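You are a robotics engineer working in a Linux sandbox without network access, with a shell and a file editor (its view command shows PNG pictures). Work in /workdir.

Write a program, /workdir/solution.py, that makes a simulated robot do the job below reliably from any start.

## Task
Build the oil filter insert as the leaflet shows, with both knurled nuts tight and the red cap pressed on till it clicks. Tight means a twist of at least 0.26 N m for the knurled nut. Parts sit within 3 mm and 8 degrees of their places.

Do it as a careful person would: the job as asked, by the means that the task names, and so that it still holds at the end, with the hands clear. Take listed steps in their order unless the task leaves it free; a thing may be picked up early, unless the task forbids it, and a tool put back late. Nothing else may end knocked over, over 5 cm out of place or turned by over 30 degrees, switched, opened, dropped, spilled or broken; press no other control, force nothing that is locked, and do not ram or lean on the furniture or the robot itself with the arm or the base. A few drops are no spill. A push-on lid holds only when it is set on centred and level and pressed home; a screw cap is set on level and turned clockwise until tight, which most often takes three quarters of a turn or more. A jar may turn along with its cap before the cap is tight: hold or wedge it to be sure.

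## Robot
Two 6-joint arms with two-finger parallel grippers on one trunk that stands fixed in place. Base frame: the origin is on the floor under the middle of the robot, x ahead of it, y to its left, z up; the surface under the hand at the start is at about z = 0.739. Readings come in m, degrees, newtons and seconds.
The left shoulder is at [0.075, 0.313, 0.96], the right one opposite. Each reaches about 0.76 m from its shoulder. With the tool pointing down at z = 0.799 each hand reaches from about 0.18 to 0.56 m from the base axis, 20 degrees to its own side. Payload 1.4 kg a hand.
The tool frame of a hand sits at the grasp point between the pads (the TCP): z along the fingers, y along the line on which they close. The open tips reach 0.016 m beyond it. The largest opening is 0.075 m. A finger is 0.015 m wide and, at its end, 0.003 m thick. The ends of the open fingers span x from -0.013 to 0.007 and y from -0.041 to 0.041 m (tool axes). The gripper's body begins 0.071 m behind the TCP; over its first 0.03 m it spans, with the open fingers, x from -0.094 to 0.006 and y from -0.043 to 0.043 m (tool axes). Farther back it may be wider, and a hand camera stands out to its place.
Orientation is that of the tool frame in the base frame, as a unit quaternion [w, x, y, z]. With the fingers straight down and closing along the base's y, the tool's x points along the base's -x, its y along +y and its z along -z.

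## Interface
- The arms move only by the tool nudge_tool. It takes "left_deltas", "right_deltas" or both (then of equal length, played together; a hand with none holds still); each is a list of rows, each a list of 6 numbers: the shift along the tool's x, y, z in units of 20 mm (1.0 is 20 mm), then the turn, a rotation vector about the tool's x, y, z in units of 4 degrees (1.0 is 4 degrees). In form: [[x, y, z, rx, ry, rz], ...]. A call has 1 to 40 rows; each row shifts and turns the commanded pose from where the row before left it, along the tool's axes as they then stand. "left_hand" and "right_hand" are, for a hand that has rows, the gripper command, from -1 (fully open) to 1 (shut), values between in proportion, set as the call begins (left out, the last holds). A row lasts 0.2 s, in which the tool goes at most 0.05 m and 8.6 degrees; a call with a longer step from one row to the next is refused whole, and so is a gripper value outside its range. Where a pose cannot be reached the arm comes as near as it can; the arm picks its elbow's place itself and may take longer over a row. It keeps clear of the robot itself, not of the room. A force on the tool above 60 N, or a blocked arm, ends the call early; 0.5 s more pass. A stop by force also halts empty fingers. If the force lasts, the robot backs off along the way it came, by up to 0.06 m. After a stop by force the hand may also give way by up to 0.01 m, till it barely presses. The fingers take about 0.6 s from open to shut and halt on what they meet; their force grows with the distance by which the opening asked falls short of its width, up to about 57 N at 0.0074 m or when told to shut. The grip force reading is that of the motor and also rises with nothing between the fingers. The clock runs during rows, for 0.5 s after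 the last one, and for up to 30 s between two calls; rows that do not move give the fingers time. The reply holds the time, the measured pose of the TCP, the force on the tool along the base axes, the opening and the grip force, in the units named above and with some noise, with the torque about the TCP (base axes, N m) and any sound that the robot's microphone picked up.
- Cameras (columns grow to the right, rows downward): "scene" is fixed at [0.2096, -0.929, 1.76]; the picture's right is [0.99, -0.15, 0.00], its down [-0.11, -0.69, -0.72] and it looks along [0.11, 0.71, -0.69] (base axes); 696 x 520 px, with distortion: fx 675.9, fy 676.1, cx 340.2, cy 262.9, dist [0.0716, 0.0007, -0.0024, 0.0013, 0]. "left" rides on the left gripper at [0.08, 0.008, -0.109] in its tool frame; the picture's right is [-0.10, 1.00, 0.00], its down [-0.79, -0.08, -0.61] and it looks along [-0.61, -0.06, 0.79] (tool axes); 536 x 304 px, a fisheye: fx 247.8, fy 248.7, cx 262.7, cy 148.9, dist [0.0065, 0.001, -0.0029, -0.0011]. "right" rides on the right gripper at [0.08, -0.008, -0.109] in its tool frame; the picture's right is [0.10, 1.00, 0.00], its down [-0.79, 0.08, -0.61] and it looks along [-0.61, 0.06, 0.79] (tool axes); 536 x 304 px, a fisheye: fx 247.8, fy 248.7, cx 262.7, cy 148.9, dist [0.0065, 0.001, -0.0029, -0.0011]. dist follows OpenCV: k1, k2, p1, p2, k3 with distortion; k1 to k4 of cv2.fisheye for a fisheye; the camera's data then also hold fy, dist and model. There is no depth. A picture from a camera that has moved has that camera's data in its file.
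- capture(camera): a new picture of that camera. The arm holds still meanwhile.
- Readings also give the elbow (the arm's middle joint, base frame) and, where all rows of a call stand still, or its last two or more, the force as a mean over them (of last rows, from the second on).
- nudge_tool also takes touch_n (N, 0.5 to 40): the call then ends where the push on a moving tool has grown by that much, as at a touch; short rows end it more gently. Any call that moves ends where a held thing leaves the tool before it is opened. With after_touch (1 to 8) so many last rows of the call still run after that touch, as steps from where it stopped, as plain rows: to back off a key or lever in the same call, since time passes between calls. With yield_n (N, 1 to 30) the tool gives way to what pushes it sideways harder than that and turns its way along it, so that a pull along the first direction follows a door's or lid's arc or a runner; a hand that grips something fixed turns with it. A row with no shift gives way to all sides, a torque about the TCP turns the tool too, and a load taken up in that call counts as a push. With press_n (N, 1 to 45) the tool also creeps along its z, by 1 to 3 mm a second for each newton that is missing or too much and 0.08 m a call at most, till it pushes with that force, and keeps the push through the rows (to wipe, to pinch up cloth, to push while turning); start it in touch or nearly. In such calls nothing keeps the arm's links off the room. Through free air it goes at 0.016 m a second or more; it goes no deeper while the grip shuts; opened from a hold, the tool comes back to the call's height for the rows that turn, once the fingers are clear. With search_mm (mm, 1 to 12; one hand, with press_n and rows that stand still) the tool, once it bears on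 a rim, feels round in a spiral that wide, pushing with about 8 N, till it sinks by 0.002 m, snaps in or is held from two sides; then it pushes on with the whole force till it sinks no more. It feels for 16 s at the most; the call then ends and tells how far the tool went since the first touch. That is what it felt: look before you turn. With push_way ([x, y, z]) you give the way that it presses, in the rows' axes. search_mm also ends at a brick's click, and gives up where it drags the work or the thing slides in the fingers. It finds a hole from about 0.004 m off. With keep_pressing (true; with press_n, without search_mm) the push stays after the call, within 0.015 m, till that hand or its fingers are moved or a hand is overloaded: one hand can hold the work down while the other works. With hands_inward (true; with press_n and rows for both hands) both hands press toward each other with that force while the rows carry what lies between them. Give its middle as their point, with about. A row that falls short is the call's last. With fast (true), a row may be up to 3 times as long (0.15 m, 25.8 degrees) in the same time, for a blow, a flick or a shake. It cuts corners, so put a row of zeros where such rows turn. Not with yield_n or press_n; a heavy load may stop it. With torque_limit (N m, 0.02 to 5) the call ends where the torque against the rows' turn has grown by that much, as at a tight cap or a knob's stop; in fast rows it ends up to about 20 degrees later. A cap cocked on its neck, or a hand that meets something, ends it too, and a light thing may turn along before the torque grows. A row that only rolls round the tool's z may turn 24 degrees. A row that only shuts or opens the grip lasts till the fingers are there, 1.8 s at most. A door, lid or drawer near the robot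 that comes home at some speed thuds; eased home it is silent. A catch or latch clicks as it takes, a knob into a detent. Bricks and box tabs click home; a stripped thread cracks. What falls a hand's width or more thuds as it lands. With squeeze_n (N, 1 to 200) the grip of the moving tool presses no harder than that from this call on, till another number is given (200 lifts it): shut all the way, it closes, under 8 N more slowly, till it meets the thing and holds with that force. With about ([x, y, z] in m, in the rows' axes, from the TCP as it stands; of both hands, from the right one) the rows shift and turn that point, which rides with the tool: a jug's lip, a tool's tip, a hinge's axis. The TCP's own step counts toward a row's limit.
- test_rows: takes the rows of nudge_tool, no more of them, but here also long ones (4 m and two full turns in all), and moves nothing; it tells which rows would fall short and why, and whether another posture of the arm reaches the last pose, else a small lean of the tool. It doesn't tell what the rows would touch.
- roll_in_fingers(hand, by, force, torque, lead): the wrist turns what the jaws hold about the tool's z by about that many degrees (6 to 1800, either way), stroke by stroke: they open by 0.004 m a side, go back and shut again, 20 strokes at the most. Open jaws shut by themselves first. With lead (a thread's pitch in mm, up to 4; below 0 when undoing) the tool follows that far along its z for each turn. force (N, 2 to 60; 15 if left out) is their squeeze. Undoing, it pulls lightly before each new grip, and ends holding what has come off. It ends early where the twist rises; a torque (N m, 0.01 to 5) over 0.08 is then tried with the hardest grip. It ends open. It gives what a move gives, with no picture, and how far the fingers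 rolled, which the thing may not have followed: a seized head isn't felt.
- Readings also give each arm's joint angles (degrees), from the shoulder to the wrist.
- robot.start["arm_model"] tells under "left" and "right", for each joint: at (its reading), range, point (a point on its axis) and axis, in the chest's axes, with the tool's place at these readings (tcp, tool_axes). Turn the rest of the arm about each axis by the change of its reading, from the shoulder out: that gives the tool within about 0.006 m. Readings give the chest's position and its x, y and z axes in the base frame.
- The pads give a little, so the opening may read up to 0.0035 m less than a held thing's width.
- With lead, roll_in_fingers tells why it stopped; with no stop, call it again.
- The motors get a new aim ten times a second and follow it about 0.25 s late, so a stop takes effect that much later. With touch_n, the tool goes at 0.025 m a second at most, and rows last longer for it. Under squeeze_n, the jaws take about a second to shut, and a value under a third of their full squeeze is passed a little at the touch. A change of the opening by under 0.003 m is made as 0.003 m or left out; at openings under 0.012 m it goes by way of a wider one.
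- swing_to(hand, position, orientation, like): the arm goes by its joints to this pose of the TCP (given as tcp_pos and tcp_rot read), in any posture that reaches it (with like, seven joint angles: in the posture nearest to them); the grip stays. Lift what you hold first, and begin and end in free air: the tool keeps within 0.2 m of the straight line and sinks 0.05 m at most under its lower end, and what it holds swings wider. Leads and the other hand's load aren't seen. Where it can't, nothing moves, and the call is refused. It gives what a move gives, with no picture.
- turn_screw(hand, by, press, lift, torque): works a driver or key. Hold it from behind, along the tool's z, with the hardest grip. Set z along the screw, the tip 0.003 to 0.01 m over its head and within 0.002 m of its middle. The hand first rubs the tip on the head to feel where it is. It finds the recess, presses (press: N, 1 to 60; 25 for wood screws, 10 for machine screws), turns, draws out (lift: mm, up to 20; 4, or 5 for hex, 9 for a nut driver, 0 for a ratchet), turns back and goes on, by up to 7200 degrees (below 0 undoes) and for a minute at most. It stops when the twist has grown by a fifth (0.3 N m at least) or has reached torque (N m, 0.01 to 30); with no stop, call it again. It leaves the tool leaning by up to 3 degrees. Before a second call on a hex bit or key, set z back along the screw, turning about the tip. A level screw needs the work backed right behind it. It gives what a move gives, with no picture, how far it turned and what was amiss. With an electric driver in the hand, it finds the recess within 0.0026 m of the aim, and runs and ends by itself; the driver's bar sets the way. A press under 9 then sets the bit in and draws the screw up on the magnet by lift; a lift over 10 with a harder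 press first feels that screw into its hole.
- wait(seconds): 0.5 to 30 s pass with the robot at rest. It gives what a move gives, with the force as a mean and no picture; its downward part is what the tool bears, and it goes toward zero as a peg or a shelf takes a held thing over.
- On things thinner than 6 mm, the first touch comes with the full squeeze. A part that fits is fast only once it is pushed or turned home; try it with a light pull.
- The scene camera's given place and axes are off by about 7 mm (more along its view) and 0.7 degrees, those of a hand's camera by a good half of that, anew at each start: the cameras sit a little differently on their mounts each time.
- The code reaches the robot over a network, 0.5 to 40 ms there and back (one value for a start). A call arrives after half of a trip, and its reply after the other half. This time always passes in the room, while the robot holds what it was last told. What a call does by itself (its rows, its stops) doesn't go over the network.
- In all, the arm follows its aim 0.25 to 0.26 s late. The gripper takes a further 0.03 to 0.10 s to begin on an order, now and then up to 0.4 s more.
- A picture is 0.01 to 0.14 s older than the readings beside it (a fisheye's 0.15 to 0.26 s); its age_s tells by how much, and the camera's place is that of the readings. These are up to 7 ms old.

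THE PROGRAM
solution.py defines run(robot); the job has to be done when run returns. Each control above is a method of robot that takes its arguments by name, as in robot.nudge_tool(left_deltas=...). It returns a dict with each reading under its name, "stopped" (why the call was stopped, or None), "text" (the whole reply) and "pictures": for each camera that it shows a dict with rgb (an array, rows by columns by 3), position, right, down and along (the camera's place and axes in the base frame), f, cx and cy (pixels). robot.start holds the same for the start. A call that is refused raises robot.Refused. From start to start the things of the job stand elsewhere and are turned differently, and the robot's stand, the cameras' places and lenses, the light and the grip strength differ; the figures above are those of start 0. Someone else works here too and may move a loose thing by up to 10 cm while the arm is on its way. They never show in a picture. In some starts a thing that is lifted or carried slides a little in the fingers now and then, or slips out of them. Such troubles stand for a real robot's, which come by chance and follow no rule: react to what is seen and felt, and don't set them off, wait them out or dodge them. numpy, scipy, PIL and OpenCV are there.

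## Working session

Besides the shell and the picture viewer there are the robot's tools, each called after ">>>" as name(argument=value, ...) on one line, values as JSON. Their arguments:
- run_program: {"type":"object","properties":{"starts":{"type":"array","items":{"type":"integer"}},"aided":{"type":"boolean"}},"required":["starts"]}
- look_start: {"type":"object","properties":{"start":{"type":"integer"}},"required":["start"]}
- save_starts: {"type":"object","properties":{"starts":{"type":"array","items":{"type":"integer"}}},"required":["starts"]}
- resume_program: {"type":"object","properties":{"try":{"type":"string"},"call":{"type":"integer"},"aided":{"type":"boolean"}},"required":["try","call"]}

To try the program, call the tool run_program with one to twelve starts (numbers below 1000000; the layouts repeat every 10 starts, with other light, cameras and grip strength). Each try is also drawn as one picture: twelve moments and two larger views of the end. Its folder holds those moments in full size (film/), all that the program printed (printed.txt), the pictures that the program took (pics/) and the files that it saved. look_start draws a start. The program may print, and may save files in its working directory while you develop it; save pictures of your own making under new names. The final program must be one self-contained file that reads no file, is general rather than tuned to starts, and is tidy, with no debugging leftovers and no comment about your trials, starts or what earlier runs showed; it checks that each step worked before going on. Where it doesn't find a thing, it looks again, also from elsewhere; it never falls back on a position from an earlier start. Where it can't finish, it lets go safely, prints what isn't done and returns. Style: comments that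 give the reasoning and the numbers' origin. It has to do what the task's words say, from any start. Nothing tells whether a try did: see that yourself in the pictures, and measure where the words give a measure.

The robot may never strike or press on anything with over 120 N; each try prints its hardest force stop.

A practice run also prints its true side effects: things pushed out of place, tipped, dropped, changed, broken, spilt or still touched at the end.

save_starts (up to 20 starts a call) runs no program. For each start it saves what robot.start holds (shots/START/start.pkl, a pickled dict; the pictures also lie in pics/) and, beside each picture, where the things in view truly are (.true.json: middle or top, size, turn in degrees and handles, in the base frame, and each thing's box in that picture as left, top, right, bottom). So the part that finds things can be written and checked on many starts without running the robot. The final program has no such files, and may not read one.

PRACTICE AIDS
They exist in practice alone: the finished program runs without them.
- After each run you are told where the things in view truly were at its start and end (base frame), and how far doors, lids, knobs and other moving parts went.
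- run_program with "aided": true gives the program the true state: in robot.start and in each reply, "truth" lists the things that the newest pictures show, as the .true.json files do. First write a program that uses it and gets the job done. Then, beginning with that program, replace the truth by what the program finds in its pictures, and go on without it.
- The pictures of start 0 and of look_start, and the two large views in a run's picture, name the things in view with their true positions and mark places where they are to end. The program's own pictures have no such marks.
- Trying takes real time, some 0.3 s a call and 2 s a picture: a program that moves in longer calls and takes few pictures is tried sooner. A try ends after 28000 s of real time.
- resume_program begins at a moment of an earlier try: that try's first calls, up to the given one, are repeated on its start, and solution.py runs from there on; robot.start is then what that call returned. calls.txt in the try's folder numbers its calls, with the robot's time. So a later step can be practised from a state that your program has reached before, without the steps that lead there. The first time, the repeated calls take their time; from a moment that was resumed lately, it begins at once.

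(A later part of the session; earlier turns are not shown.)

>>> run_program(starts=[10,11,12,13,14,15,16,17,18,19], aided=true)

```text
start 10: the program ran to its end; ended at 2331 s after 974 calls; force stops 0; side effects: none; picture: runs/022_start10/film.png
truly, at the start (base frame, m): filter candle middle [0.41, 0.287, 0.811], turned -86.0 degrees; filter candle middle [0.465, 0.291, 0.811], turned -86.0 degrees; filter candle middle [0.414, 0.231, 0.811], turned -86.0 degrees; filter candle middle [0.47, 0.235, 0.811], turned -86.0 degrees; filter candle middle [0.38, -0.123, 0.811], turned -89.0 degrees; filter candle middle [0.436, -0.122, 0.811], turned -89.0 degrees; filter candle middle [0.381, -0.179, 0.811], turned -89.0 degrees; filter candle middle [0.437, -0.178, 0.811], turned -89.0 degrees; distance tube middle [0.312, 0.464, 0.821], turned -84.0 degrees; distance tube middle [0.324, 0.348, 0.821], turned -84.0 degrees; bronze bush middle [0.312, 0.239, 0.754], turned -147.0 degrees; drive shaft middle [0.318, 0.406, 0.826], turned -84.0 degrees; top plate middle [0.48, -0.3, 0.75], turned -93.0 degrees; gear wheel middle [0.312, 0.013, 0.746], turned 176.0 degrees; retaining cap middle [0.409, 0.397, 0.747], turned -70.0 degrees; knurled nut middle [0.315, -0.076, 0.747], turned -8.0 degrees
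truly, at the end (base frame, m): filter candle middle [0.529, 0.074, 0.827], turned -126.0 degrees; filter candle middle [0.505, 0.102, 0.827], turned -122.0 degrees; filter candle middle [0.532, 0.037, 0.827], turned -76.0 degrees; filter candle middle [0.442, 0.0, 0.827], turned -114.0 degrees; filter candle middle [0.513, 0.006, 0.827], turned -84.0 degrees; filter candle middle [0.419, 0.029, 0.827], turned -90.0 degrees; filter candle middle [0.435, 0.097, 0.827], turned -71.0 degrees; filter candle middle [0.416, 0.065, 0.827], turned -51.0 degrees; distance tube middle [0.478, -0.008, 0.829], turned -134.0 degrees; distance tube middle [0.47, 0.111, 0.829], turned -108.0 degrees; bronze bush middle [0.473, 0.051, 0.777], turned 112.0 degrees; drive shaft middle [0.473, 0.051, 0.846], turned 93.0 degrees; top plate middle [0.474, 0.051, 0.891], turned -86.0 degrees; gear wheel middle [0.473, 0.052, 0.909], turned -177.0 degrees; retaining cap middle [0.473, 0.051, 0.924], turned -120.0 degrees; knurled nut middle [0.469, 0.111, 0.894], turned 3.0 degrees

start 11: the program ran to its end; ended at 2634 s after 1119 calls; force stops 0; side effects: none; picture: runs/022_start11/film.png
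truly, at the start (base frame, m): filter candle middle [0.487, 0.209, 0.806], turned -94.0 degrees; filter candle middle [0.543, 0.205, 0.806], turned -94.0 degrees; filter candle middle [0.484, 0.153, 0.806], turned -94.0 degrees; filter candle middle [0.54, 0.149, 0.806], turned -94.0 degrees; filter candle middle [0.498, -0.123, 0.806], turned -103.0 degrees; filter candle middle [0.552, -0.135, 0.806], turned -103.0 degrees; filter candle middle [0.485, -0.177, 0.806], turned -103.0 degrees; filter candle middle [0.54, -0.19, 0.806], turned -103.0 degrees; distance tube middle [0.491, 0.444, 0.816], turned -116.0 degrees; distance tube middle [0.439, 0.34, 0.816], turned -116.0 degrees; bronze bush middle [0.631, 0.158, 0.749], turned -132.0 degrees; drive shaft middle [0.465, 0.392, 0.82], turned -116.0 degrees; top plate middle [0.524, -0.329, 0.745], turned -96.0 degrees; gear wheel middle [0.376, -0.211, 0.741], turned -92.0 degrees; retaining cap middle [0.686, 0.289, 0.742], turned 158.0 degrees; knurled nut middle [0.408, 0.106, 0.742], turned -160.0 degrees
truly, at the end (base frame, m): filter candle middle [0.555, 0.05, 0.822], turned -79.0 degrees; filter candle middle [0.529, -0.015, 0.822], turned -118.0 degrees; filter candle middle [0.531, 0.023, 0.822], turned -113.0 degrees; filter candle middle [0.625, 0.046, 0.822], turned -99.0 degrees; filter candle middle [0.619, -0.051, 0.822], turned -103.0 degrees; filter candle middle [0.548, -0.046, 0.822], turned 103.0 degrees; filter candle middle [0.645, 0.014, 0.822], turned -89.0 degrees; filter candle middle [0.642, -0.022, 0.822], turned -83.0 degrees; distance tube middle [0.582, -0.06, 0.824], turned -160.0 degrees; distance tube middle [0.591, 0.06, 0.824], turned 179.0 degrees; bronze bush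 middle [0.587, 0.0, 0.772], turned -144.0 degrees; top plate middle [0.587, 0.0, 0.885], turned -94.0 degrees; gear wheel middle [0.586, 0.001, 0.904], turned -96.0 degrees; retaining cap middle [0.586, 0.001, 0.919], turned 136.0 degrees; knurled nut middle [0.583, -0.06, 0.888], turned 150.0 degrees; knurled nut middle [0.591, 0.06, 0.888], turned 103.0 degrees

start 12: the program ran to its end; ended at 2078 s after 870 calls; force stops 0; side effects: none; picture: runs/022_start12/film.png
truly, at the start (base frame, m): filter candle middle [0.449, 0.291, 0.804], turned -92.0 degrees; filter candle middle [0.505, 0.288, 0.804], turned -92.0 degrees; filter candle middle [0.447, 0.235, 0.804], turned -92.0 degrees; filter candle middle [0.503, 0.232, 0.804], turned -92.0 degrees; filter candle middle [0.492, -0.105, 0.804], turned -83.0 degrees; filter candle middle [0.548, -0.098, 0.804], turned -83.0 degrees; filter candle middle [0.5, -0.161, 0.804], turned -83.0 degrees; filter candle middle [0.555, -0.154, 0.804], turned -83.0 degrees; distance tube middle [0.525, 0.481, 0.815], turned -101.0 degrees; distance tube middle [0.503, 0.367, 0.815], turned -101.0 degrees; bronze bush middle [0.426, 0.449, 0.747], turned -129.0 degrees; drive shaft middle [0.514, 0.424, 0.819], turned -101.0 degrees; top plate middle [0.529, -0.278, 0.744], turned -88.0 degrees; gear wheel middle [0.393, -0.076, 0.74], turned 79.0 degrees; retaining cap middle [0.583, 0.219, 0.74], turned 79.0 degrees; knurled nut middle [0.527, -0.04, 0.741], turned 82.0 degrees
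truly, at the end (base frame, m): filter candle middle [0.526, 0.115, 0.82], turned -73.0 degrees; filter candle middle [0.529, 0.019, 0.82], turned 24.0 degrees; filter candle middle [0.506, 0.048, 0.82], turned -133.0 degrees; filter candle middle [0.62, 0.051, 0.82], turned -68.0 degrees; filter candle middle [0.506, 0.085, 0.82], turned -53.0 degrees; filter candle middle [0.6, 0.02, 0.82], turned -68.0 degrees; distance tube middle [0.564, 0.008, 0.823], turned -134.0 degrees; drive shaft middle [0.562, 0.068, 0.839], turned 176.0 degrees; top plate middle [0.562, 0.068, 0.884], turned -88.0 degrees; gear wheel middle [0.562, 0.068, 0.903], turned 90.0 degrees; retaining cap middle [0.708, 0.022, 0.742], turned 30.0 degrees; knurled nut middle [0.565, 0.008, 0.887], turned 4.0 degrees; red hydraulic hose middle [0.445, -0.408, 0.738]; red hydraulic hose middle [0.497, -0.583, 0.738]; hose plug middle [0.556, -0.465, 0.742], turned -104.0 degrees; hose plug middle [0.562, -0.381, 0.742], turned -94.0 degrees

start 13: the program ran to its end; ended at 1397 s after 611 calls; force stops 1, the hardest at 198 N; side effects: cf candle on the floor; cf top is still touched; picture: runs/022_start13/film.png
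truly, at the start (base frame, m): filter candle middle [0.373, 0.377, 0.802], turned -79.0 degrees; filter candle middle [0.428, 0.388, 0.802], turned -79.0 degrees; filter candle middle [0.384, 0.322, 0.802], turned -79.0 degrees; filter candle middle [0.439, 0.333, 0.802], turned -79.0 degrees; filter candle middle [0.471, -0.008, 0.802], turned -88.0 degrees; filter candle middle [0.527, -0.006, 0.802], turned -88.0 degrees; filter candle middle [0.474, -0.064, 0.802], turned -88.0 degrees; filter candle middle [0.53, -0.062, 0.802], turned -88.0 degrees; distance tube middle [0.377, 0.578, 0.813], turned -94.0 degrees; distance tube middle [0.368, 0.463, 0.813], turned -94.0 degrees; bronze bush middle [0.527, 0.344, 0.745], turned 39.0 degrees; drive shaft middle [0.372, 0.52, 0.817], turned -94.0 degrees; top plate middle [0.593, -0.191, 0.742], turned 13.0 degrees; gear wheel middle [0.355, -0.099, 0.738], turned -98.0 degrees; retaining cap middle [0.247, 0.508, 0.738], turned -43.0 degrees; knurled nut middle [0.426, -0.25, 0.739], turned -118.0 degrees
truly, at the end (base frame, m): filter candle middle [0.502, 0.193, 0.818], turned -115.0 degrees; filter candle middle [0.508, 0.096, 0.818], turned -101.0 degrees; filter candle middle [0.506, 0.003, 0.765], turned -24.0 degrees; filter candle middle [0.499, 0.16, 0.782], turned 63.0 degrees; filter candle middle [0.414, 0.12, 0.818], turned -118.0 degrees; filter candle middle [0.438, 0.092, 0.818], turned 26.0 degrees; filter candle middle [0.411, 0.157, 0.818], turned -68.0 degrees; distance tube middle [0.473, 0.082, 0.821], turned -142.0 degrees; distance tube middle [0.465, 0.201, 0.821], turned -139.0 degrees; bronze bush middle [0.47, 0.142, 0.768], turned 12.0 degrees; drive shaft middle [0.469,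 0.143, 0.837], turned 173.0 degrees; top plate middle [0.47, 0.142, 0.936], turned 94.0 degrees; gear wheel middle [0.355, -0.099, 0.738], turned -98.0 degrees; retaining cap middle [0.247, 0.508, 0.738], turned -43.0 degrees; knurled nut middle [0.426, -0.25, 0.739], turned -118.0 degrees; knurled nut middle [0.317, 0.148, 0.739], turned 29.0 degrees

start 14: the program ran to its end; ended at 2773 s after 1292 calls; force stops 0; side effects: none; picture: runs/022_start14/film.png
truly, at the start (base frame, m): filter candle middle [0.325, 0.239, 0.807], turned -107.0 degrees; filter candle middle [0.378, 0.223, 0.807], turned -107.0 degrees; filter candle middle [0.308, 0.186, 0.807], turned -107.0 degrees; filter candle middle [0.362, 0.169, 0.807], turned -107.0 degrees; filter candle middle [0.452, -0.162, 0.807], turned -92.0 degrees; filter candle middle [0.508, -0.164, 0.807], turned -92.0 degrees; filter candle middle [0.45, -0.218, 0.807], turned -92.0 degrees; filter candle middle [0.506, -0.22, 0.807], turned -92.0 degrees; distance tube middle [0.415, 0.426, 0.818], turned -75.0 degrees; distance tube middle [0.444, 0.314, 0.818], turned -75.0 degrees; bronze bush middle [0.561, 0.118, 0.75], turned -82.0 degrees; drive shaft middle [0.43, 0.37, 0.822], turned -75.0 degrees; top plate middle [0.439, -0.354, 0.747], turned -99.0 degrees; gear wheel middle [0.305, -0.095, 0.743], turned -133.0 degrees; retaining cap middle [0.326, 0.014, 0.743], turned -164.0 degrees; knurled nut middle [0.303, -0.349, 0.744], turned 39.0 degrees
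truly, at the end (base frame, m): filter candle middle [0.535, 0.01, 0.823], turned -129.0 degrees; filter candle middle [0.515, 0.041, 0.823], turned -135.0 degrees; filter candle middle [0.472, 0.282, 0.747], turned 106.0 degrees; filter candle middle [0.438, -0.05, 0.823], turned -124.0 degrees; filter candle middle [0.419, -0.019, 0.823], turned -103.0 degrees; filter candle middle [0.509, -0.055, 0.823], turned -79.0 degrees; filter candle middle [0.421, 0.018, 0.823], turned -64.0 degrees; filter candle middle [0.532, -0.027, 0.823], turned -34.0 degrees; distance tube middle [0.482, 0.056, 0.826], turned -110.0 degrees; top plate middle [0.476, -0.004, 0.887], turned -94.0 degrees; gear wheel middle [0.475, -0.004, 0.906], turned -95.0 degrees; retaining cap middle [0.476, -0.004, 0.921], turned -159.0 degrees; knurled nut middle [0.473, -0.064, 0.89], turned 105.0 degrees; knurled nut middle [0.481, 0.055, 0.89], turned 121.0 degrees; red hydraulic hose middle [0.339, -0.473, 0.741]; candle holder middle [0.479, -0.191, 0.748], turned -92.0 degrees

start 15: the program ran to its end; ended at 1656 s after 675 calls; force stops 0; side effects: cf top is still touched; picture: runs/022_start15/film.png
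truly, at the start (base frame, m): filter candle middle [0.449, 0.222, 0.809], turned -86.0 degrees; filter candle middle [0.504, 0.227, 0.809], turned -86.0 degrees; filter candle middle [0.453, 0.167, 0.809], turned -86.0 degrees; filter candle middle [0.509, 0.171, 0.809], turned -86.0 degrees; filter candle middle [0.376, -0.137, 0.809], turned -101.0 degrees; filter candle middle [0.431, -0.148, 0.809], turned -101.0 degrees; filter candle middle [0.365, -0.192, 0.809], turned -101.0 degrees; filter candle middle [0.42, -0.203, 0.809], turned -101.0 degrees; distance tube middle [0.472, 0.423, 0.819], turned -123.0 degrees; distance tube middle [0.408, 0.326, 0.819], turned -123.0 degrees; bronze bush middle [0.608, 0.251, 0.752], turned -173.0 degrees; drive shaft middle [0.44, 0.374, 0.823], turned -123.0 degrees; top plate middle [0.529, -0.34, 0.748], turned 98.0 degrees; gear wheel middle [0.367, 0.057, 0.744], turned 125.0 degrees; retaining cap middle [0.385, 0.173, 0.745], turned -123.0 degrees; knurled nut middle [0.578, 0.191, 0.745], turned 106.0 degrees
truly, at the end (base frame, m): filter candle middle [0.597, 0.031, 0.825], turned -125.0 degrees; filter candle middle [0.577, 0.063, 0.825], turned -99.0 degrees; filter candle middle [0.507, 0.067, 0.825], turned -73.0 degrees; filter candle middle [0.502, -0.03, 0.825], turned -101.0 degrees; filter candle middle [0.573, -0.034, 0.825], turned -98.0 degrees; filter candle middle [0.482, 0.002, 0.825], turned -124.0 degrees; filter candle middle [0.595, -0.005, 0.825], turned -84.0 degrees; filter candle middle [0.484, 0.039, 0.825], turned -85.0 degrees; distance tube middle [0.535, -0.043, 0.827], turned -173.0 degrees; distance tube middle [0.543, 0.076, 0.827], turned 167.0 degrees; bronze bush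 middle [0.542, 0.02, 0.791], turned -1.0 degrees; drive shaft middle [0.539, 0.016, 0.86], turned 152.0 degrees; top plate middle [0.54, 0.016, 0.945], turned 86.0 degrees; gear wheel middle [0.367, 0.057, 0.744], turned 125.0 degrees; retaining cap middle [0.385, 0.173, 0.745], turned -123.0 degrees; knurled nut middle [0.578, 0.191, 0.745], turned 106.0 degrees

start 16: the program ran to its end; ended at 945 s after 462 calls; force stops 0; side effects: none; picture: runs/022_start16/film.png
truly, at the start (base frame, m): filter candle middle [0.467, 0.229, 0.809], turned -103.0 degrees; filter candle middle [0.521, 0.216, 0.809], turned -103.0 degrees; filter candle middle [0.454, 0.174, 0.809], turned -103.0 degrees; filter candle middle [0.509, 0.162, 0.809], turned -103.0 degrees; filter candle middle [0.424, -0.158, 0.809], turned -87.0 degrees; filter candle middle [0.48, -0.155, 0.809], turned -87.0 degrees; filter candle middle [0.427, -0.214, 0.809], turned -87.0 degrees; filter candle middle [0.482, -0.211, 0.809], turned -87.0 degrees; distance tube middle [0.567, 0.418, 0.82], turned -94.0 degrees; distance tube middle [0.559, 0.302, 0.82], turned -94.0 degrees; bronze bush middle [0.383, 0.063, 0.752], turned -48.0 degrees; drive shaft middle [0.563, 0.36, 0.824], turned -94.0 degrees; top plate middle [0.616, -0.35, 0.748], turned 3.0 degrees; gear wheel middle [0.385, -0.041, 0.744], turned -11.0 degrees; retaining cap middle [0.467, 0.347, 0.745], turned -15.0 degrees; knurled nut middle [0.456, 0.099, 0.745], turned 171.0 degrees
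truly, at the end (base frame, m): filter candle middle [0.67, -0.138, 0.748], turned -116.0 degrees; filter candle middle [0.607, 0.035, 0.825], turned -117.0 degrees; filter candle middle [0.514, 0.008, 0.825], turned -117.0 degrees; filter candle middle [0.513, -0.029, 0.825], turned -97.0 degrees; filter candle middle [0.628, 0.004, 0.825], turned -76.0 degrees; filter candle middle [0.627, -0.033, 0.825], turned -72.0 degrees; filter candle middle [0.537, 0.037, 0.825], turned -72.0 degrees; filter candle middle [0.604, -0.062, 0.825], turned -77.0 degrees; distance tube middle [0.572, 0.047, 0.828], turned -167.0 degrees; distance tube middle [0.558, 0.301, 0.82], turned -94.0 degrees; bronze bush middle [0.57, -0.012, 0.775], turned -74.0 degrees; drive shaft middle [0.57, -0.012, 0.844], turned -91.0 degrees; top plate middle [0.616, -0.35, 0.748], turned 3.0 degrees; gear wheel middle [0.385, -0.041, 0.744], turned -11.0 degrees; retaining cap middle [0.467, 0.347, 0.745], turned -15.0 degrees; knurled nut middle [0.456, 0.099, 0.745], turned 171.0 degrees

start 17: the program ran to its end; ended at 2603 s after 1202 calls; force stops 0; side effects: none; picture: runs/022_start17/film.png
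truly, at the start (base frame, m): filter candle middle [0.372, 0.3, 0.815], turned -92.0 degrees; filter candle middle [0.428, 0.298, 0.815], turned -92.0 degrees; filter candle middle [0.37, 0.244, 0.815], turned -92.0 degrees; filter candle middle [0.426, 0.242, 0.815], turned -92.0 degrees; filter candle middle [0.489, -0.063, 0.815], turned -73.0 degrees; filter candle middle [0.543, -0.047, 0.815], turned -73.0 degrees; filter candle middle [0.506, -0.117, 0.815], turned -73.0 degrees; filter candle middle [0.56, -0.1, 0.815], turned -73.0 degrees; distance tube middle [0.535, 0.511, 0.825], turned -84.0 degrees; distance tube middle [0.547, 0.396, 0.825], turned -84.0 degrees; bronze bush middle [0.33, 0.011, 0.758], turned 0.0 degrees; drive shaft middle [0.541, 0.454, 0.83], turned -84.0 degrees; top plate middle [0.496, -0.264, 0.754], turned 108.0 degrees; gear wheel middle [0.347, -0.24, 0.75], turned 151.0 degrees; retaining cap middle [0.577, 0.26, 0.751], turned 59.0 degrees; knurled nut middle [0.427, -0.043, 0.751], turned 101.0 degrees
truly, at the end (base frame, m): filter candle middle [0.578, 0.118, 0.831], turned -127.0 degrees; filter candle middle [0.483, 0.138, 0.831], turned -69.0 degrees; filter candle middle [0.553, 0.146, 0.831], turned -102.0 degrees; filter candle middle [0.493, 0.042, 0.831], turned -99.0 degrees; filter candle middle [0.581, 0.081, 0.831], turned -49.0 degrees; filter candle middle [0.468, 0.069, 0.831], turned -103.0 degrees; filter candle middle [0.563, 0.049, 0.831], turned -63.0 degrees; filter candle middle [0.465, 0.105, 0.831], turned -50.0 degrees; distance tube middle [0.53, 0.034, 0.833], turned -125.0 degrees; distance tube middle [0.517, 0.153, 0.833], turned -84.0 degrees; bronze bush middle [0.523, 0.093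, 0.781], turned 30.0 degrees; top plate middle [0.522, 0.093, 0.895], turned 96.0 degrees; gear wheel middle [0.523, 0.092, 0.913], turned -174.0 degrees; retaining cap middle [0.522, 0.093, 0.928], turned 39.0 degrees; knurled nut middle [0.53, 0.034, 0.898], turned 79.0 degrees; knurled nut middle [0.517, 0.153, 0.898], turned 137.0 degrees

start 18: the program ran to its end; ended at 2302 s after 966 calls; force stops 0; side effects: none; picture: runs/022_start18/film.png
truly, at the start (base frame, m): filter candle middle [0.413, 0.223, 0.81], turned -73.0 degrees; filter candle middle [0.467, 0.239, 0.81], turned -73.0 degrees; filter candle middle [0.429, 0.169, 0.81], turned -73.0 degrees; filter candle middle [0.483, 0.185, 0.81], turned -73.0 degrees; filter candle middle [0.418, -0.134, 0.81], turned -87.0 degrees; filter candle middle [0.473, -0.13, 0.81], turned -87.0 degrees; filter candle middle [0.421, -0.189, 0.81], turned -87.0 degrees; filter candle middle [0.477, -0.186, 0.81], turned -87.0 degrees; distance tube middle [0.525, 0.437, 0.821], turned -58.0 degrees; distance tube middle [0.587, 0.338, 0.821], turned -58.0 degrees; bronze bush middle [0.427, 0.379, 0.753], turned 179.0 degrees; drive shaft middle [0.556, 0.388, 0.825], turned -58.0 degrees; top plate middle [0.53, -0.344, 0.749], turned -73.0 degrees; gear wheel middle [0.339, -0.216, 0.745], turned 96.0 degrees; retaining cap middle [0.321, 0.046, 0.746], turned 51.0 degrees; knurled nut middle [0.345, -0.008, 0.746], turned 63.0 degrees
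truly, at the end (base frame, m): filter candle middle [0.472, -0.044, 0.826], turned -114.0 degrees; filter candle middle [0.548, 0.049, 0.826], turned -93.0 degrees; filter candle middle [0.454, 0.023, 0.826], turned -83.0 degrees; filter candle middle [0.452, -0.013, 0.826], turned -109.0 degrees; filter candle middle [0.568, 0.018, 0.826], turned -84.0 degrees; filter candle middle [0.565, -0.02, 0.826], turned -48.0 degrees; filter candle middle [0.477, 0.052, 0.826], turned -80.0 degrees; filter candle middle [0.542, -0.048, 0.826], turned -67.0 degrees; distance tube middle [0.512, 0.062, 0.829], turned -132.0 degrees; bronze bush middle [0.509, 0.002, 0.776], turned 133.0 degrees; top plate middle [0.509, 0.002, 0.89], turned -93.0 degrees; gear wheel middle [0.508, 0.002, 0.908], turned 87.0 degrees; retaining cap middle [0.509, 0.002, 0.924], turned 61.0 degrees; knurled nut middle [0.513, 0.062, 0.893], turned 76.0 degrees; knurled nut middle [0.507, -0.058, 0.893], turned 169.0 degrees; candle holder middle [0.446, -0.16, 0.75], turned -87.0 degrees

start 19: the program did not end by itself; ended at 895 s after 457 calls; force stops 0; side effects: cf tube is still touched; picture: runs/022_start19/film.png
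truly, at the start (base frame, m): filter candle middle [0.502, 0.186, 0.812], turned -86.0 degrees; filter candle middle [0.558, 0.19, 0.812], turned -86.0 degrees; filter candle middle [0.506, 0.13, 0.812], turned -86.0 degrees; filter candle middle [0.562, 0.134, 0.812], turned -86.0 degrees; filter candle middle [0.382, -0.18, 0.812], turned -78.0 degrees; filter candle middle [0.437, -0.168, 0.812], turned -78.0 degrees; filter candle middle [0.394, -0.235, 0.812], turned -78.0 degrees; filter candle middle [0.448, -0.223, 0.812], turned -78.0 degrees; distance tube middle [0.493, 0.395, 0.823], turned -54.0 degrees; distance tube middle [0.561, 0.302, 0.823], turned -54.0 degrees; bronze bush middle [0.394, 0.274, 0.755], turned -54.0 degrees; drive shaft middle [0.527, 0.348, 0.827], turned -54.0 degrees; top plate middle [0.648, -0.341, 0.751], turned -169.0 degrees; gear wheel middle [0.503, -0.373, 0.747], turned -107.0 degrees; retaining cap middle [0.446, -0.061, 0.748], turned -177.0 degrees; knurled nut middle [0.482, 0.067, 0.748], turned -161.0 degrees
truly, at the end (base frame, m): filter candle middle [0.591, 0.01, 0.828], turned -90.0 degrees; filter candle middle [0.502, -0.028, 0.828], turned -104.0 degrees; filter candle middle [0.53, -0.092, 0.828], turned -114.0 degrees; filter candle middle [0.506, -0.065, 0.828], turned -140.0 degrees; filter candle middle [0.6, -0.086, 0.828], turned -75.0 degrees; filter candle middle [0.616, -0.018, 0.828], turned -50.0 degrees; filter candle middle [0.521, 0.003, 0.828], turned -45.0 degrees; filter candle middle [0.619, -0.055, 0.828], turned -50.0 degrees; distance tube middle [0.565, -0.1, 0.94], turned -76.0 degrees; distance tube middle [0.555, 0.018, 0.831], turned -111.0 degrees; bronze bush middle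 [0.56, -0.041, 0.778], turned -69.0 degrees; drive shaft middle [0.56, -0.041, 0.847], turned -86.0 degrees; top plate middle [0.648, -0.341, 0.751], turned -169.0 degrees; gear wheel middle [0.503, -0.373, 0.747], turned -107.0 degrees; retaining cap middle [0.446, -0.061, 0.748], turned -177.0 degrees; knurled nut middle [0.482, 0.067, 0.748], turned -161.0 degrees
```

```bash
cd /workdir && cat runs/022_start10/log.txt | cut -c1-700
```

```text
105 bush l 15/36 seen 0.5,-0.3,0.5 67 at -0.9,0.6,0.0 grip -1.6,-0.5,0.7 65 regrip 0.1,-0.1,-0.2 65 True hover -0.4,0.0,17.4 home 0.9,-0.6,0.2 pressed -0.4,0.2,-0.0 sprang -0.2,-0.3,0.2
133 shaft l 25/93 seen 0.4,0.2,0.1 73 at -0.0,0.6,-0.5 grip -0.3,-0.2,-0.4 75 regrip -0.1,0.1,0.1 66 True hover -0.7,0.1,30.2 home -0.2,-0.6,0.2 pressed -1.6,1.6,-0.5 sprang 0.5,-1.9,-0.7
162 candl l 30/56 seen 0.1,-1.9,1.2 83 at 0.4,-0.2,0.5 grip 0.3,0.2,-0.3 71 regrip 0.6,0.0,-0.2 77 True hover -0.3,1.2,19.8 home 0.2,0.4,0.2 pressed -1.2,1.6,-0.4 sprang -0.1,-1.3,0.8
190 candl l 30/99 seen -0.1,-1.2,1.3 75 at -0.7,-1.1,0.4 grip 0.3,-0.1,-0.2 67 regrip -0.4,-0.3,0.3 69 False INJ -2.7,-1.3,0.0 hover 0.1,-0.2,17.7 caught 2.3,-1.7,15.6 spun 2.5,1.5,10.4 home 2.9,-0.1,-0.2 pressed -1.3,-0.4,-0.8 sprang 0.4,-0.3,0.0
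222 candl l 15/100 seen -0.4,-0.5,1.0 83 at -0.2,-0.1,-1.5 grip -0.0,-0.4,-0.7 74 regrip -0.4,0.0,0.2 67 True hover 1.4,-0.3,21.8 home -0.2,-0.1,0.9 pressed -0.4,0.3,0.0 sprang 0.1,-0.0,-0.9
249 candl r 30/99 seen -0.0,0.4,0.5 90 at 0.7,-0.5,-1.2 grip -0.2,1.4,-0.5 85 regrip 0.2,-0.2,0.1 75 True INJ 2.8,1.1,0.0 hover -1.8,-0.3,16.7 home -1.7,-1.6,0.0 pressed -0.7,-1.3,-1.0 sprang 0.4,0.3,0.2
278 candl r 30/56 seen -0.0,1.1,0.7 75 at 0.3,0.2,0.1 grip -0.2,0.3,0.3 79 regrip 0.6,-0.1,-0.6 76 False hover -0.3,-0.1,18.0 home -1.0,0.4,0.4 pressed -1.9,-0.7,-0.4 sprang 0.0,0.0,0.3
306 candl l 30/56 seen 0.1,0.3,0.9 77 at 0.2,-0.5,0.4 grip 0.1,-0.5,-0.0 80 regrip 1.0,0.4,-1.6 60 False INJ 1.6,2.5,0.0 hover -0.1,0.6,16.9 caught 1.0,-0.4,16.4 spun 0.8,2.5,16.8 caught 3.6,1.6,16.6 spun 1.8,0.3,16.4 regrip -0.5,-0.3,0.9 65 False hover 0.2,-0.1,18.9 caught 0.7,0.6,14.3 spun -1.2,1.0,8.6 home -0.2,0.1,0.4 pressed -1.0,0.9,0.0 sprang 2.5,0.5,3.4
355 candl r 20/80 seen 0.3,1.2,0.3 86 at -0.0,-0.5,0.2 grip 0.4,0.3,-0.5 76 regrip -0.1,-0.0,-0.3 69 True hover 0.2,0.4,19.2 home -0.5,0.6,1.1 pressed -1.1,0.1,0.3 sprang 0.9,1.2,0.1
383 candl r 15/100 seen -0.4,0.9,0.5 85 at 1.0,-0.1,0.1 grip -0.2,0.7,-0.4 85 regrip -0.6,-0.1,0.4 74 True INJ 2.8,1.0,0.0 hover 1.4,1.4,18.6 caught 0.1,1.2,16.4 spun -3.1,-1.4,8.8 home -2.3,-0.8,-0.1 pressed 0.2,-0.6,-0.8 sprang -0.2,0.5,-2.4
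414 tube l 20/85 seen 1.2,-0.2,0.1 81 at -1.1,-1.5,-1.1 grip 0.1,0.0,-0.4 71 regrip 0.1,0.0,0.2 73 False hover -0.7,0.6,123.9 home 1.3,-0.5,-0.5 pressed 0.8,0.3,-0.8 sprang 0.2,0.3,0.0
447 tube l 35/84 seen 0.8,0.9,0.4 82 at 0.4,-0.9,-0.5 grip 0.4,-0.3,-1.0 79 regrip 0.1,-0.0,-0.0 78 False INJ -1.7,2.5,0.0 hover 0.8,1.0,124.4 caught 3.2,-2.8,84.9 spun 3.0,-2.8,80.7 caught 4.9,-3.5,67.5 spun 3.7,-3.2,64.5 caught 5.9,-3.6,48.7 spun 4.2,-3.3,41.1 caught 6.3,-4.0,8.4 spun 5.1,-4.0,6.1 caught 5.7,-5.1,2.5 spun 5.1,-4.2,-0.1 home 5.5,-4.7,0.7 pressed 3.4,-0.8,-0.4 sprang -3.4,2.9,-1.8
503 top p r 35/24 seen 0.3,0.6,-0.5 91 at 0.3,0.1,0.7 grip -0.2,0.4,-0.3 91 grip 0.0,-0.0,-0.0 90 regrip 0.0,-0.0,-0.1 87 False hover -0.9,-0.7,48.9 home 1.0,0.4,1.0 pressed -0.8,-0.5,-0.2 sprang 2.5,1.9,1.9
537 nut l 15/19 seen 0.5,-0.7,-0.2 67 at -1.2,0.7,-0.9 grip -1.3,-0.3,0.4 73 regrip -0.9,-0.2,1.0 80 False INJ -3.0,0.5,0.0 hover 0.0,-0.2,14.1 caught 0.5,-2.1,7.3 spun 3.5,-2.2,0.1 home 3.9,-2.0,0.2 pressed 0.9,-0.9,-0.1 sprang -1.5,0.8,-0.1
  stroke left 5 36 -96 0.05 0.05 0.07 0.07 0.04 0.02 0.01 0.08 0.02 0.01 0.05 0.02 0.07 0.02 0.06 0.05 -0.06
  turns 6.02 639 stopped in row 12 (left hand): the torque grew by the amount asked; the commanded pose is now the measured one None
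 0.3/0.08  0.5/0.25  1.8/0.33  3.1/0.30  5.0/0.31  6.5/0.24  8.2/0.21  9.8/0.26  10.9/0.32  12.2/0.31  13.3/0.37  -0.09
  turns 6.02 655 stopped in row 2 (left hand): the torque grew by the amount asked; the commanded pose is now the measured one None
 0.3/0.09  0.8/0.29  1.9/0.31  3.6/0.36  4.7/0.27  6.9/0.25  8.7/0.25  10.3/0.22  11.5/0.22  12.8/0.28  14.3/0.29  -0.05
  turns 6.02 671 stopped in row 2 (left hand): the torque grew by the amount asked; the commanded pose is now the measured one None
 0.3/0.10  0.8/0.19  1.8/0.37  3.0/0.36  4.7/0.31  6.4/0.30  8.3/0.24  9.7/0.27  11.5/0.21  12.6/0.20  14.3/0.26  -0.18
  turns 6.02 687 stopped in row 2 (left hand): the torque grew by the amount asked; the commanded pose is now the measured one None
 0.2/0.10  0.5/0.26  1.4/0.33  3.3/0.24  4.4/0.31  5.8/0.34  7.8/0.26  9.5/0.28  11.1/0.19  12.7/0.24  14.0/0.24  -0.04
  turns 6.02 703 stopped in row 2 (left hand): the torque grew by the amount asked; the commanded pose is now the measured one None
 0.2/0.14  0.6/0.31  1.4/0.42  2.9/0.47  4.2/0.40  5.8/0.36  7.6/0.34  9.3/0.31  11.0/0.32  12.7/0.22  14.3/0.19  -0.08
  turns 6.02 719 stopped in row 2 (left hand): the torque grew by the amount asked; the commanded pose is now the measured one None
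 0.4/0.16  0.6/0.34  1.4/0.47  2.9/0.47  4.4/0.44  6.2/0.42  7.8/0.39  9.3/0.38  11.6/0.33  13.1/0.26  14.7/0.31  0.03
  turns 6.02 735 stopped in row 2 (left hand): the torque grew by the amount asked; the commanded pose is now the measured one None
 0.4/0.15  0.8/0.32  1.3/0.41  2.4/0.46  4.0/0.49  5.8/0.42  7.5/0.44  8.7/0.38  10.8/0.36  12.2/0.31  14.4/0.24  -0.02
  turns 6.02 751 stopped in row 2 (left hand): the torque grew by the amount asked; the commanded pose is now the measured one None
 0.2/0.19  0.6/0.40  1.1/0.56 
757 nut r 30/18 seen -0.2,0.8,-0.7 75 at -0.4,0.9,1.1 grip -0.8,0.5,0.7 87 regrip -0.4,-0.1,0.6 92 False hover 0.4,-0.1,12.1 home 1.7,0.8,0.6 pressed 0.8,0.4,0.1 sprang -1.2,-0.7,1.0
  stroke right 30 96 -36 0.05 0.04 -0.03 0.07 0.09 0.02 0.07 0.07 0.09 0.02 0.00 0.00 0.00 0.09 0.00 0.04 0.00
  turns 6.02 855 stopped in row 12 (right hand): the torque grew by the amount asked; the commanded pose is now the measured one None
 0.3/0.15  1.3/0.24  2.7/0.25  4.2/0.33  5.4/0.34  6.5/0.37  7.9/0.43  9.2/0.66 
866 gear l 20/19 seen 0.6,-1.0,0.1 84 at 1.0,-1.0,-0.6 grip -0.2,-0.3,-0.2 83 regrip -0.1,-0.0,0.2 87 False hover -0.1,0.7,29.2 caught 0.6,-1.3,12.0 spun 0.3,-0.8,11.8 caught 0.7,-0.7,11.9 spun 0.1,-1.0,11.6 caught 0.5,-1.0,12.0 spun 0.2,-0.5,11.1 caught 0.7,-1.5,12.0 spun -0.2,0.1,10.2 regrip 0.0,-0.0,-0.0 86 False hover -0.1,0.4,27.4 caught 0.8,-1.1,11.9 spun 0.4,-0.8,11.8 caught 0.2,-0.5,12.2 spun 0.1,-0.7,11.3 caught 1.4,-1.0,11.8 spun 0.1,-0.1,10.8 caught 0.7,-0.8,11.5 spun -1.2,1.0,-1.0 home -0.0,-0.5,0.5 pressed -1.0,0.6,-0.4 sprang 0.1,-0.1,1.4
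943 cap l 20/19 seen 1.4,0.2,0.1 86 at 0.1,-0.7,-0.3 grip -0.0,-0.3,0.0 72 regrip -0.3,0.0,0.3 72 False hover 0.2,0.1,9.9 home 0.1,-0.5,0.4 click 15 snap [-1.3, 0.8, 12.5] [ -1.2   0.1 175.1] pressed -0.2,-0.8,-1.4 sprang -0.9,0.6,-0.5
```

```bash
cd /workdir && for s in 10 11 12 13 14 15 16 17 18 19; do echo == $s; grep -n -A2 TROUBLE runs/022_start$s/log.txt | grep -E "TROUBLE|truth|not found" | cut -c1-600; done; tail -5 runs/022_start19/printed.txt
```

```text
== 10
== 11
1:105 bush l 35/35 seen -0.8,1.2,0.8 79 at -1.4,0.3,0.1 grip -0.1,-0.2,0.5 78 TROUBLE 117 the bush slipped out of the fingers
2-  truth [([0.627, 0.156, 0.749], 0)]
38:925 gear l 40/17 seen 0.2,0.1,-0.9 93 at 0.1,-0.4,0.7 grip -0.3,-0.2,0.1 77 grip -0.3,-0.1,0.3 79 regrip -0.0,-0.1,0.2 81 False hover -0.6,-1.0,27.0 caught 0.4,-0.0,1.9 spun 4.4,-2.7,1.4 caught 4.3,-1.3,3.9 spun 3.8,-0.6,0.0 caught 4.2,-0.7,9.6 spun 3.5,-0.3,-0.7 caught 4.2,-0.4,2.5 spun 4.0,-0.3,2.3 caught 4.3,-0.8,12.1 TROUBLE 975 the gear slipped out of the fingers
39-  truth [([0.439, 0.087, 0.741], 0)]
== 12
== 13
13:461 top p r 40/23 seen 0.9,1.1,0.7 91 at -2.0,0.3,-0.5 grip -0.0,0.5,-0.1 89 grip -0.0,0.0,0.0 90 grip 0.0,0.0,-0.0 89 regrip 0.0,0.0,0.0 87 False hover -0.4,0.4,50.1 caught 0.9,1.3,2.7 spun 0.3,0.6,2.2 caught 0.8,1.2,2.7 spun -0.3,0.6,1.5 caught 1.3,0.6,2.5 spun -0.9,0.5,0.3 caught 1.2,0.8,2.8 spun -1.4,0.0,-2.3 regrip 0.0,0.0,-0.1 85 False hover 0.0,1.1,56.0 caught 0.5,1.7,2.7 spun 0.2,1.0,2.1 caught 0.9,1.3,2.5 spun -0.3,1.1,1.5 caught 0.7,1.2,2.3 spun -0.7,0.5,0.1 caught 1.0,1.0,2.5 spun -1.6,-0.2,-1.9 regrip -0.0,-0.0,-0.0 85 False hover -1.4,-0.6,46.5 caught 0.1,0.1,33.6 spun -5.1,-2.
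== 14
== 15
13:490 top p r 35/24 seen 0.4,-0.1,0.0 90 at 0.5,0.4,2.1 grip -0.0,0.4,-0.2 91 regrip 0.0,-0.0,-0.1 86 False hover 0.7,0.7,51.6 caught 6.7,2.0,33.9 spun -5.4,-0.2,23.2 caught 4.9,4.2,20.0 spun -2.4,-0.8,15.3 caught 0.4,1.3,15.5 spun -0.3,0.5,16.1 caught 0.6,0.9,15.3 spun -0.9,0.7,15.0 caught 0.9,0.6,15.3 spun -0.9,0.8,13.6 caught 1.3,-0.1,14.8 spun -3.0,-1.4,7.3 caught 1.4,-1.1,11.3 spun 0.2,-1.0,12.4 caught 1.5,-0.6,11.6 spun 1.2,-0.6,13.0 caught 2.6,-0.1,13.5 spun 1.4,0.1,11.8 caught 3.8,-0.2,13.2 spun 0.4,-0.9,9.3 regrip -2.5,-1.0,0.1 28 False hover -0.5,-0.2,49.2 caught 4.1,0.9,22.4 spun -
== 16
12:426 tube l 55/98 seen 0.8,0.1,0.1 81 at 0.1,0.2,-0.2 TROUBLE 435 the tube slipped out of the fingers
13-  truth [([0.572, 0.047, 0.828], 0), ([0.558, 0.301, 0.82], 0)]
14-  not found
== 17
66:1098 gear l 35/18 seen -0.5,0.4,-1.2 93 at 0.7,-0.0,0.4 grip -0.7,-0.2,0.3 91 grip -0.0,-0.0,0.1 88 TROUBLE 1113 the gear slipped out of the fingers
67-  truth [([0.387, -0.208, 0.75], 0)]
== 18
== 19
```

```bash
cd /workdir; cat runs/022_start19/printed.txt | tail -20; tail -2 runs/022_start19/log.txt | cut -c1-900; tail -3 runs/022_start19/calls.txt | cut -c1-300; ls runs/022_start19 | head -30
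```

```text
402 tube l 50/71 seen 0.3,-0.7,0.8 85 at -0.1,-0.8,-0.4 grip -0.2,0.4,-0.1 92 regrip 0.0,-0.1,0.1 85 False hover 0.7,-0.5,125.7 home 0.9,-0.5,-0.0 pressed -1.0,1.1,-1.1 sprang 0.1,0.1,-0.0
434 tube l 60/97 seen 0.9,-0.6,1.1 69 at -0.2,-0.9,0.7 grip -0.5,0.2,0.0 99 regrip 1.2,-0.2,-1.7 97 False INJ -1.7,2.5,0.0 hover -0.2,0.6,121.7 caught 0.8,-0.4,113.9 spun 0.1,0.1,109.1
455 884.1 s nudge_tool
456 885.6 s nudge_tool
457 895.2 s nudge_tool
calls.txt
ck105.pkl
ck133.pkl
ck165.pkl
ck195.pkl
ck224.pkl
ck253.pkl
ck282.pkl
ck309.pkl
ck343.pkl
ck375.pkl
ck402.pkl
ck434.pkl
film
film.png
log.txt
pics
printed.txt
solution.py
```

```bash
cd /workdir && short(){ sed -E 's/ (seen|at|hover|grip|regrip) [-0-9.,]+( [0-9]+)?( True| False)?/\2/g' $1 | cut -c1-$2; }; for s in 13 14 15 16; do echo == $s; short runs/022_start$s/log.txt 420 | head -12; done
```

```text
== 13
103 bush l 15/36 76 79 85 82 home 0.8,-0.6,0.4 pressed -0.5,0.0,0.2 sprang -0.0,-0.3,-0.0
134 shaft l 25/93 82 84 77 home 1.8,0.0,-0.1 pressed -1.4,1.2,-0.7 sprang -0.0,0.0,0.0
163 candl l 30/56 82 79 82 home -0.5,-0.1,0.2 pressed -1.5,-0.5,-0.8 sprang 0.1,-0.0,-0.4
190 candl l 15/80 82 76 75 INJ -2.7,-1.3,0.0 home 2.0,0.4,0.8 pressed -1.3,-0.7,0.6 sprang 0.0,-0.3,0.4
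217 candl l 15/100 85 83 82 home 0.7,-0.3,0.4 pressed -1.0,0.6,0.2 sprang 0.8,-0.1,-0.2
245 candl l 20/100 88 82 72 INJ 2.8,1.1,0.0 caught 6.3,-3.3,16.5 spun -3.9,0.5,10.9 home -2.8,-0.1,0.5 pressed -1.0,2.0,0.1 sprang 1.1,-0.5,2.2
277 candl l 30/56 77 70 75 home 0.0,-0.0,0.1 pressed -1.4,0.4,-0.3 sprang 2.6,-0.5,2.1
305 candl l 30/56 77 69 81 INJ 1.6,2.5,0.0 caught 4.6,-2.3,15.8 spun -2.6,-1.1,12.2 home -1.5,-1.9,0.3 pressed -1.4,1.4,-0.2 sprang 5.3,-2.4,7.3
337 candl r 35/56 86 86 79 home -0.1,0.4,0.1 pressed -0.9,-1.1,-0.9 sprang -0.6,-0.4,-0.7
366 candl l 30/99 79 79 75 INJ 2.8,1.0,0.0 home -1.8,-0.3,1.3 pressed 0.3,0.9,0.1 sprang -0.4,-0.1,-1.1
395 tube l 15/85 84 71 71 home 1.0,0.3,-0.6 pressed -0.0,0.4,-0.7 sprang -0.2,0.0,1.5
428 tube l 25/84 87 84 83 INJ -1.7,2.5,0.0 home 3.1,-2.3,1.3 pressed -0.0,0.5,-0.5 sprang 0.0,-0.0,0.0
== 14
103 bush l 20/36 68 67 69 78 home 0.1,-0.5,0.1 pressed -1.2,0.3,-0.3 sprang 0.6,-0.3,0.6
134 shaft l 25/93 79 76 68 home 0.1,-0.3,0.1 pressed -2.5,1.4,-0.9 sprang 0.2,-0.1,0.6
163 candl l 30/56 87 67 84 home -0.1,-0.2,-0.4 pressed -0.7,0.9,-1.1 sprang -0.8,0.4,-0.3
191 candl r 30/79 80 71 59 INJ -2.7,-1.3,0.0 caught 0.2,0.3,15.6 spun -0.4,0.1,15.3 caught -0.8,1.8,15.4 spun -2.6,0.6,15.1 62 home -0.4,1.2,-0.1 pressed -1.1,-0.8,-0.5 sprang -0.2,-0.1,-0.0
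237 candl l 25/99 85 80 76 home -0.0,-0.2,1.4 pressed -2.1,0.4,-0.5 sprang -0.7,0.2,-1.1
265 candl r 20/100 83 79 75 INJ 2.8,1.1,0.0 caught 0.4,-0.4,16.0 spun -3.8,-1.2,9.0 home -2.4,-0.5,0.0 pressed -0.3,-0.0,-0.3 sprang 0.9,0.6,-0.1
297 candl r 30/56 83 81 64 home -0.5,2.0,-0.1 pressed -0.9,0.3,-0.5 sprang 0.8,1.0,2.0
325 candl l 30/56 84 75 64 INJ 1.6,2.5,0.0 caught 3.1,-2.5,15.9 spun -2.4,-1.0,11.4 home -1.0,-1.2,0.4 pressed -0.3,2.4,-0.3 sprang -0.3,0.3,0.1
358 candl r 20/80 84 74 66 home 0.3,-0.1,1.2 pressed -0.3,-0.7,0.5 sprang 0.2,-0.1,0.0
386 candl r 15/100 82 77 69 INJ 2.8,1.0,0.0 home -1.7,-1.1,0.7 pressed 0.8,-0.3,0.2 sprang -0.3,-0.0,-2.2
413 tube l 25/84 83 79 73 home 2.1,0.4,-0.2 pressed 0.8,0.6,-0.8 sprang -0.7,0.3,0.2
446 tube l 40/84 82 72 70 INJ -1.7,2.5,0.0 caught 1.2,0.8,93.9 spun 1.0,-0.6,88.3 caught 2.9,-0.9,77.4 spun 2.1,-1.3,72.1 caught 4.8,-1.3,60.7 spun 3.1,-1.8,57.5 caught 5.0,-1.7,38.8 spun 2.7,-1.3,30.2 caught 4.5,-1.9,1.5 spun 3.5,-1.9,0.7 home 4.2,-2.3,1.2 pressed 1.6,0.9,0.1 sprang 0.1,0.1,0.0
== 15
102 bush l 20/36 61 73 71 77 home 3.1,-1.3,1.3 pressed 1.8,-0.4,0.3 sprang -1.6,0.8,-1.4
133 shaft l 25/93 82 76 79 62 home 1.1,-1.2,0.3 pressed -2.1,0.4,-1.2 sprang 0.8,-0.5,1.2
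164 candl l 35/79 79 71 70 home -0.4,-0.7,-0.2 pressed -1.8,0.8,-1.6 sprang -0.0,-0.1,0.0
191 candl r 40/79 86 81 79 INJ -2.7,-1.3,0.0 home 2.2,1.5,0.1 pressed -1.4,-0.6,-0.9 sprang -0.1,-0.0,1.3
221 candl l 30/99 84 79 71 home 0.9,0.6,0.1 pressed -1.3,1.4,-0.6 sprang 0.4,-0.1,0.2
250 candl r 35/99 88 77 79 INJ 2.8,1.1,0.0 caught 2.9,1.0,15.9 spun -3.3,-1.3,10.1 home -2.0,-1.0,0.8 pressed -0.0,-0.3,-1.1 sprang 0.4,0.2,-1.1
282 candl l 30/56 83 75 68 home -0.3,0.2,0.2 pressed -1.2,0.2,-0.9 sprang 0.6,-0.2,0.3
310 candl l 30/56 82 70 75 INJ 1.6,2.5,0.0 caught 4.4,-3.0,15.7 spun -0.7,1.8,15.5 caught 5.1,-3.2,15.5 spun -3.1,-0.1,5.1 home -1.1,-0.4,0.2 pressed -0.5,3.3,-0.9 sprang 1.1,-0.4,0.7
346 candl r 35/56 91 89 72 home -1.2,0.3,0.6 pressed -2.2,-0.5,-0.5 sprang -0.1,0.5,0.0
374 candl l 30/99 81 77 66 INJ 2.8,1.0,0.0 caught 1.1,-0.6,15.4 spun -2.7,1.0,9.0 home -1.8,0.1,0.7 pressed -0.3,2.0,-0.6 sprang -0.2,-0.2,0.0
406 tube l 45/71 74 87 79 home 0.3,0.0,0.2 pressed -1.4,1.3,-0.6 sprang 0.3,-0.2,0.2
439 tube l 45/84 79 87 89 INJ -1.7,2.5,0.0 caught 1.3,-0.4,116.1 spun 0.4,-0.2,111.0 caught 3.1,-1.9,57.0 spun 2.2,-1.9,55.2 caught 3.6,-2.4,31.1 spun 2.1,-1.4,24.0 caught 3.4,-2.0,1.7 spun 2.9,-2.3,0.5 home 3.9,-1.9,0.9 pressed 0.9,1.5,-1.2 sprang -1.2,0.5,-0.9
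== 16
102 bush r 30/35 86 83 90 home -0.3,0.6,0.7 pressed -2.0,-0.6,-0.5 sprang -0.3,0.0,0.1
130 shaft l 45/71 76 80 79 82 home -0.3,-1.0,0.3 pressed -3.4,-0.2,-1.0 sprang 1.1,-0.7,2.2
164 candl l 50/99 82 75 83 home -0.3,0.6,-0.2 pressed -1.5,1.2,-1.8 sprang -0.1,0.0,0.3
192 candl r 45/99 90 86 85 INJ -2.7,-1.3,0.0 home 1.5,2.2,-0.0 pressed -2.5,-0.3,-1.4 sprang 0.2,0.1,-0.5
221 candl l 40/99 87 77 84 80 home 0.0,0.2,-0.0 pressed -2.3,1.2,-1.3 sprang 0.0,-0.0,-0.2
252 candl r 35/99 81 79 83 INJ 2.8,1.1,0.0 home -2.2,-0.5,-0.3 pressed -0.6,0.0,-1.6 sprang 0.0,0.0,-0.1
280 candl r 30/56 89 86 83 home -0.6,-0.5,1.4 pressed -1.8,-1.3,0.8 sprang 0.3,0.3,-1.5
308 candl l 35/56 85 87 83 INJ 1.6,2.5,0.0 home -1.5,-0.6,1.0 pressed -1.6,2.0,-1.3 sprang 1.0,-0.7,0.1
336 candl r 40/56 83 89 87 home -0.8,-0.7,0.4 pressed -2.6,-1.5,-0.3 sprang -0.8,-0.6,-0.5
365 candl l 40/99 87 77 75 INJ 2.8,1.0,0.0 home -2.2,-0.3,0.7 pressed -1.2,2.1,-0.8 sprang -0.1,0.1,-1.6
393 tube l 50/71 83 98 87 home 0.3,0.3,0.7 pressed -0.5,0.8,-0.4 sprang 0.8,-0.3,0.4
426 tube l 55/98 81 TROUBLE 435 the tube slipped out of the fingers
```

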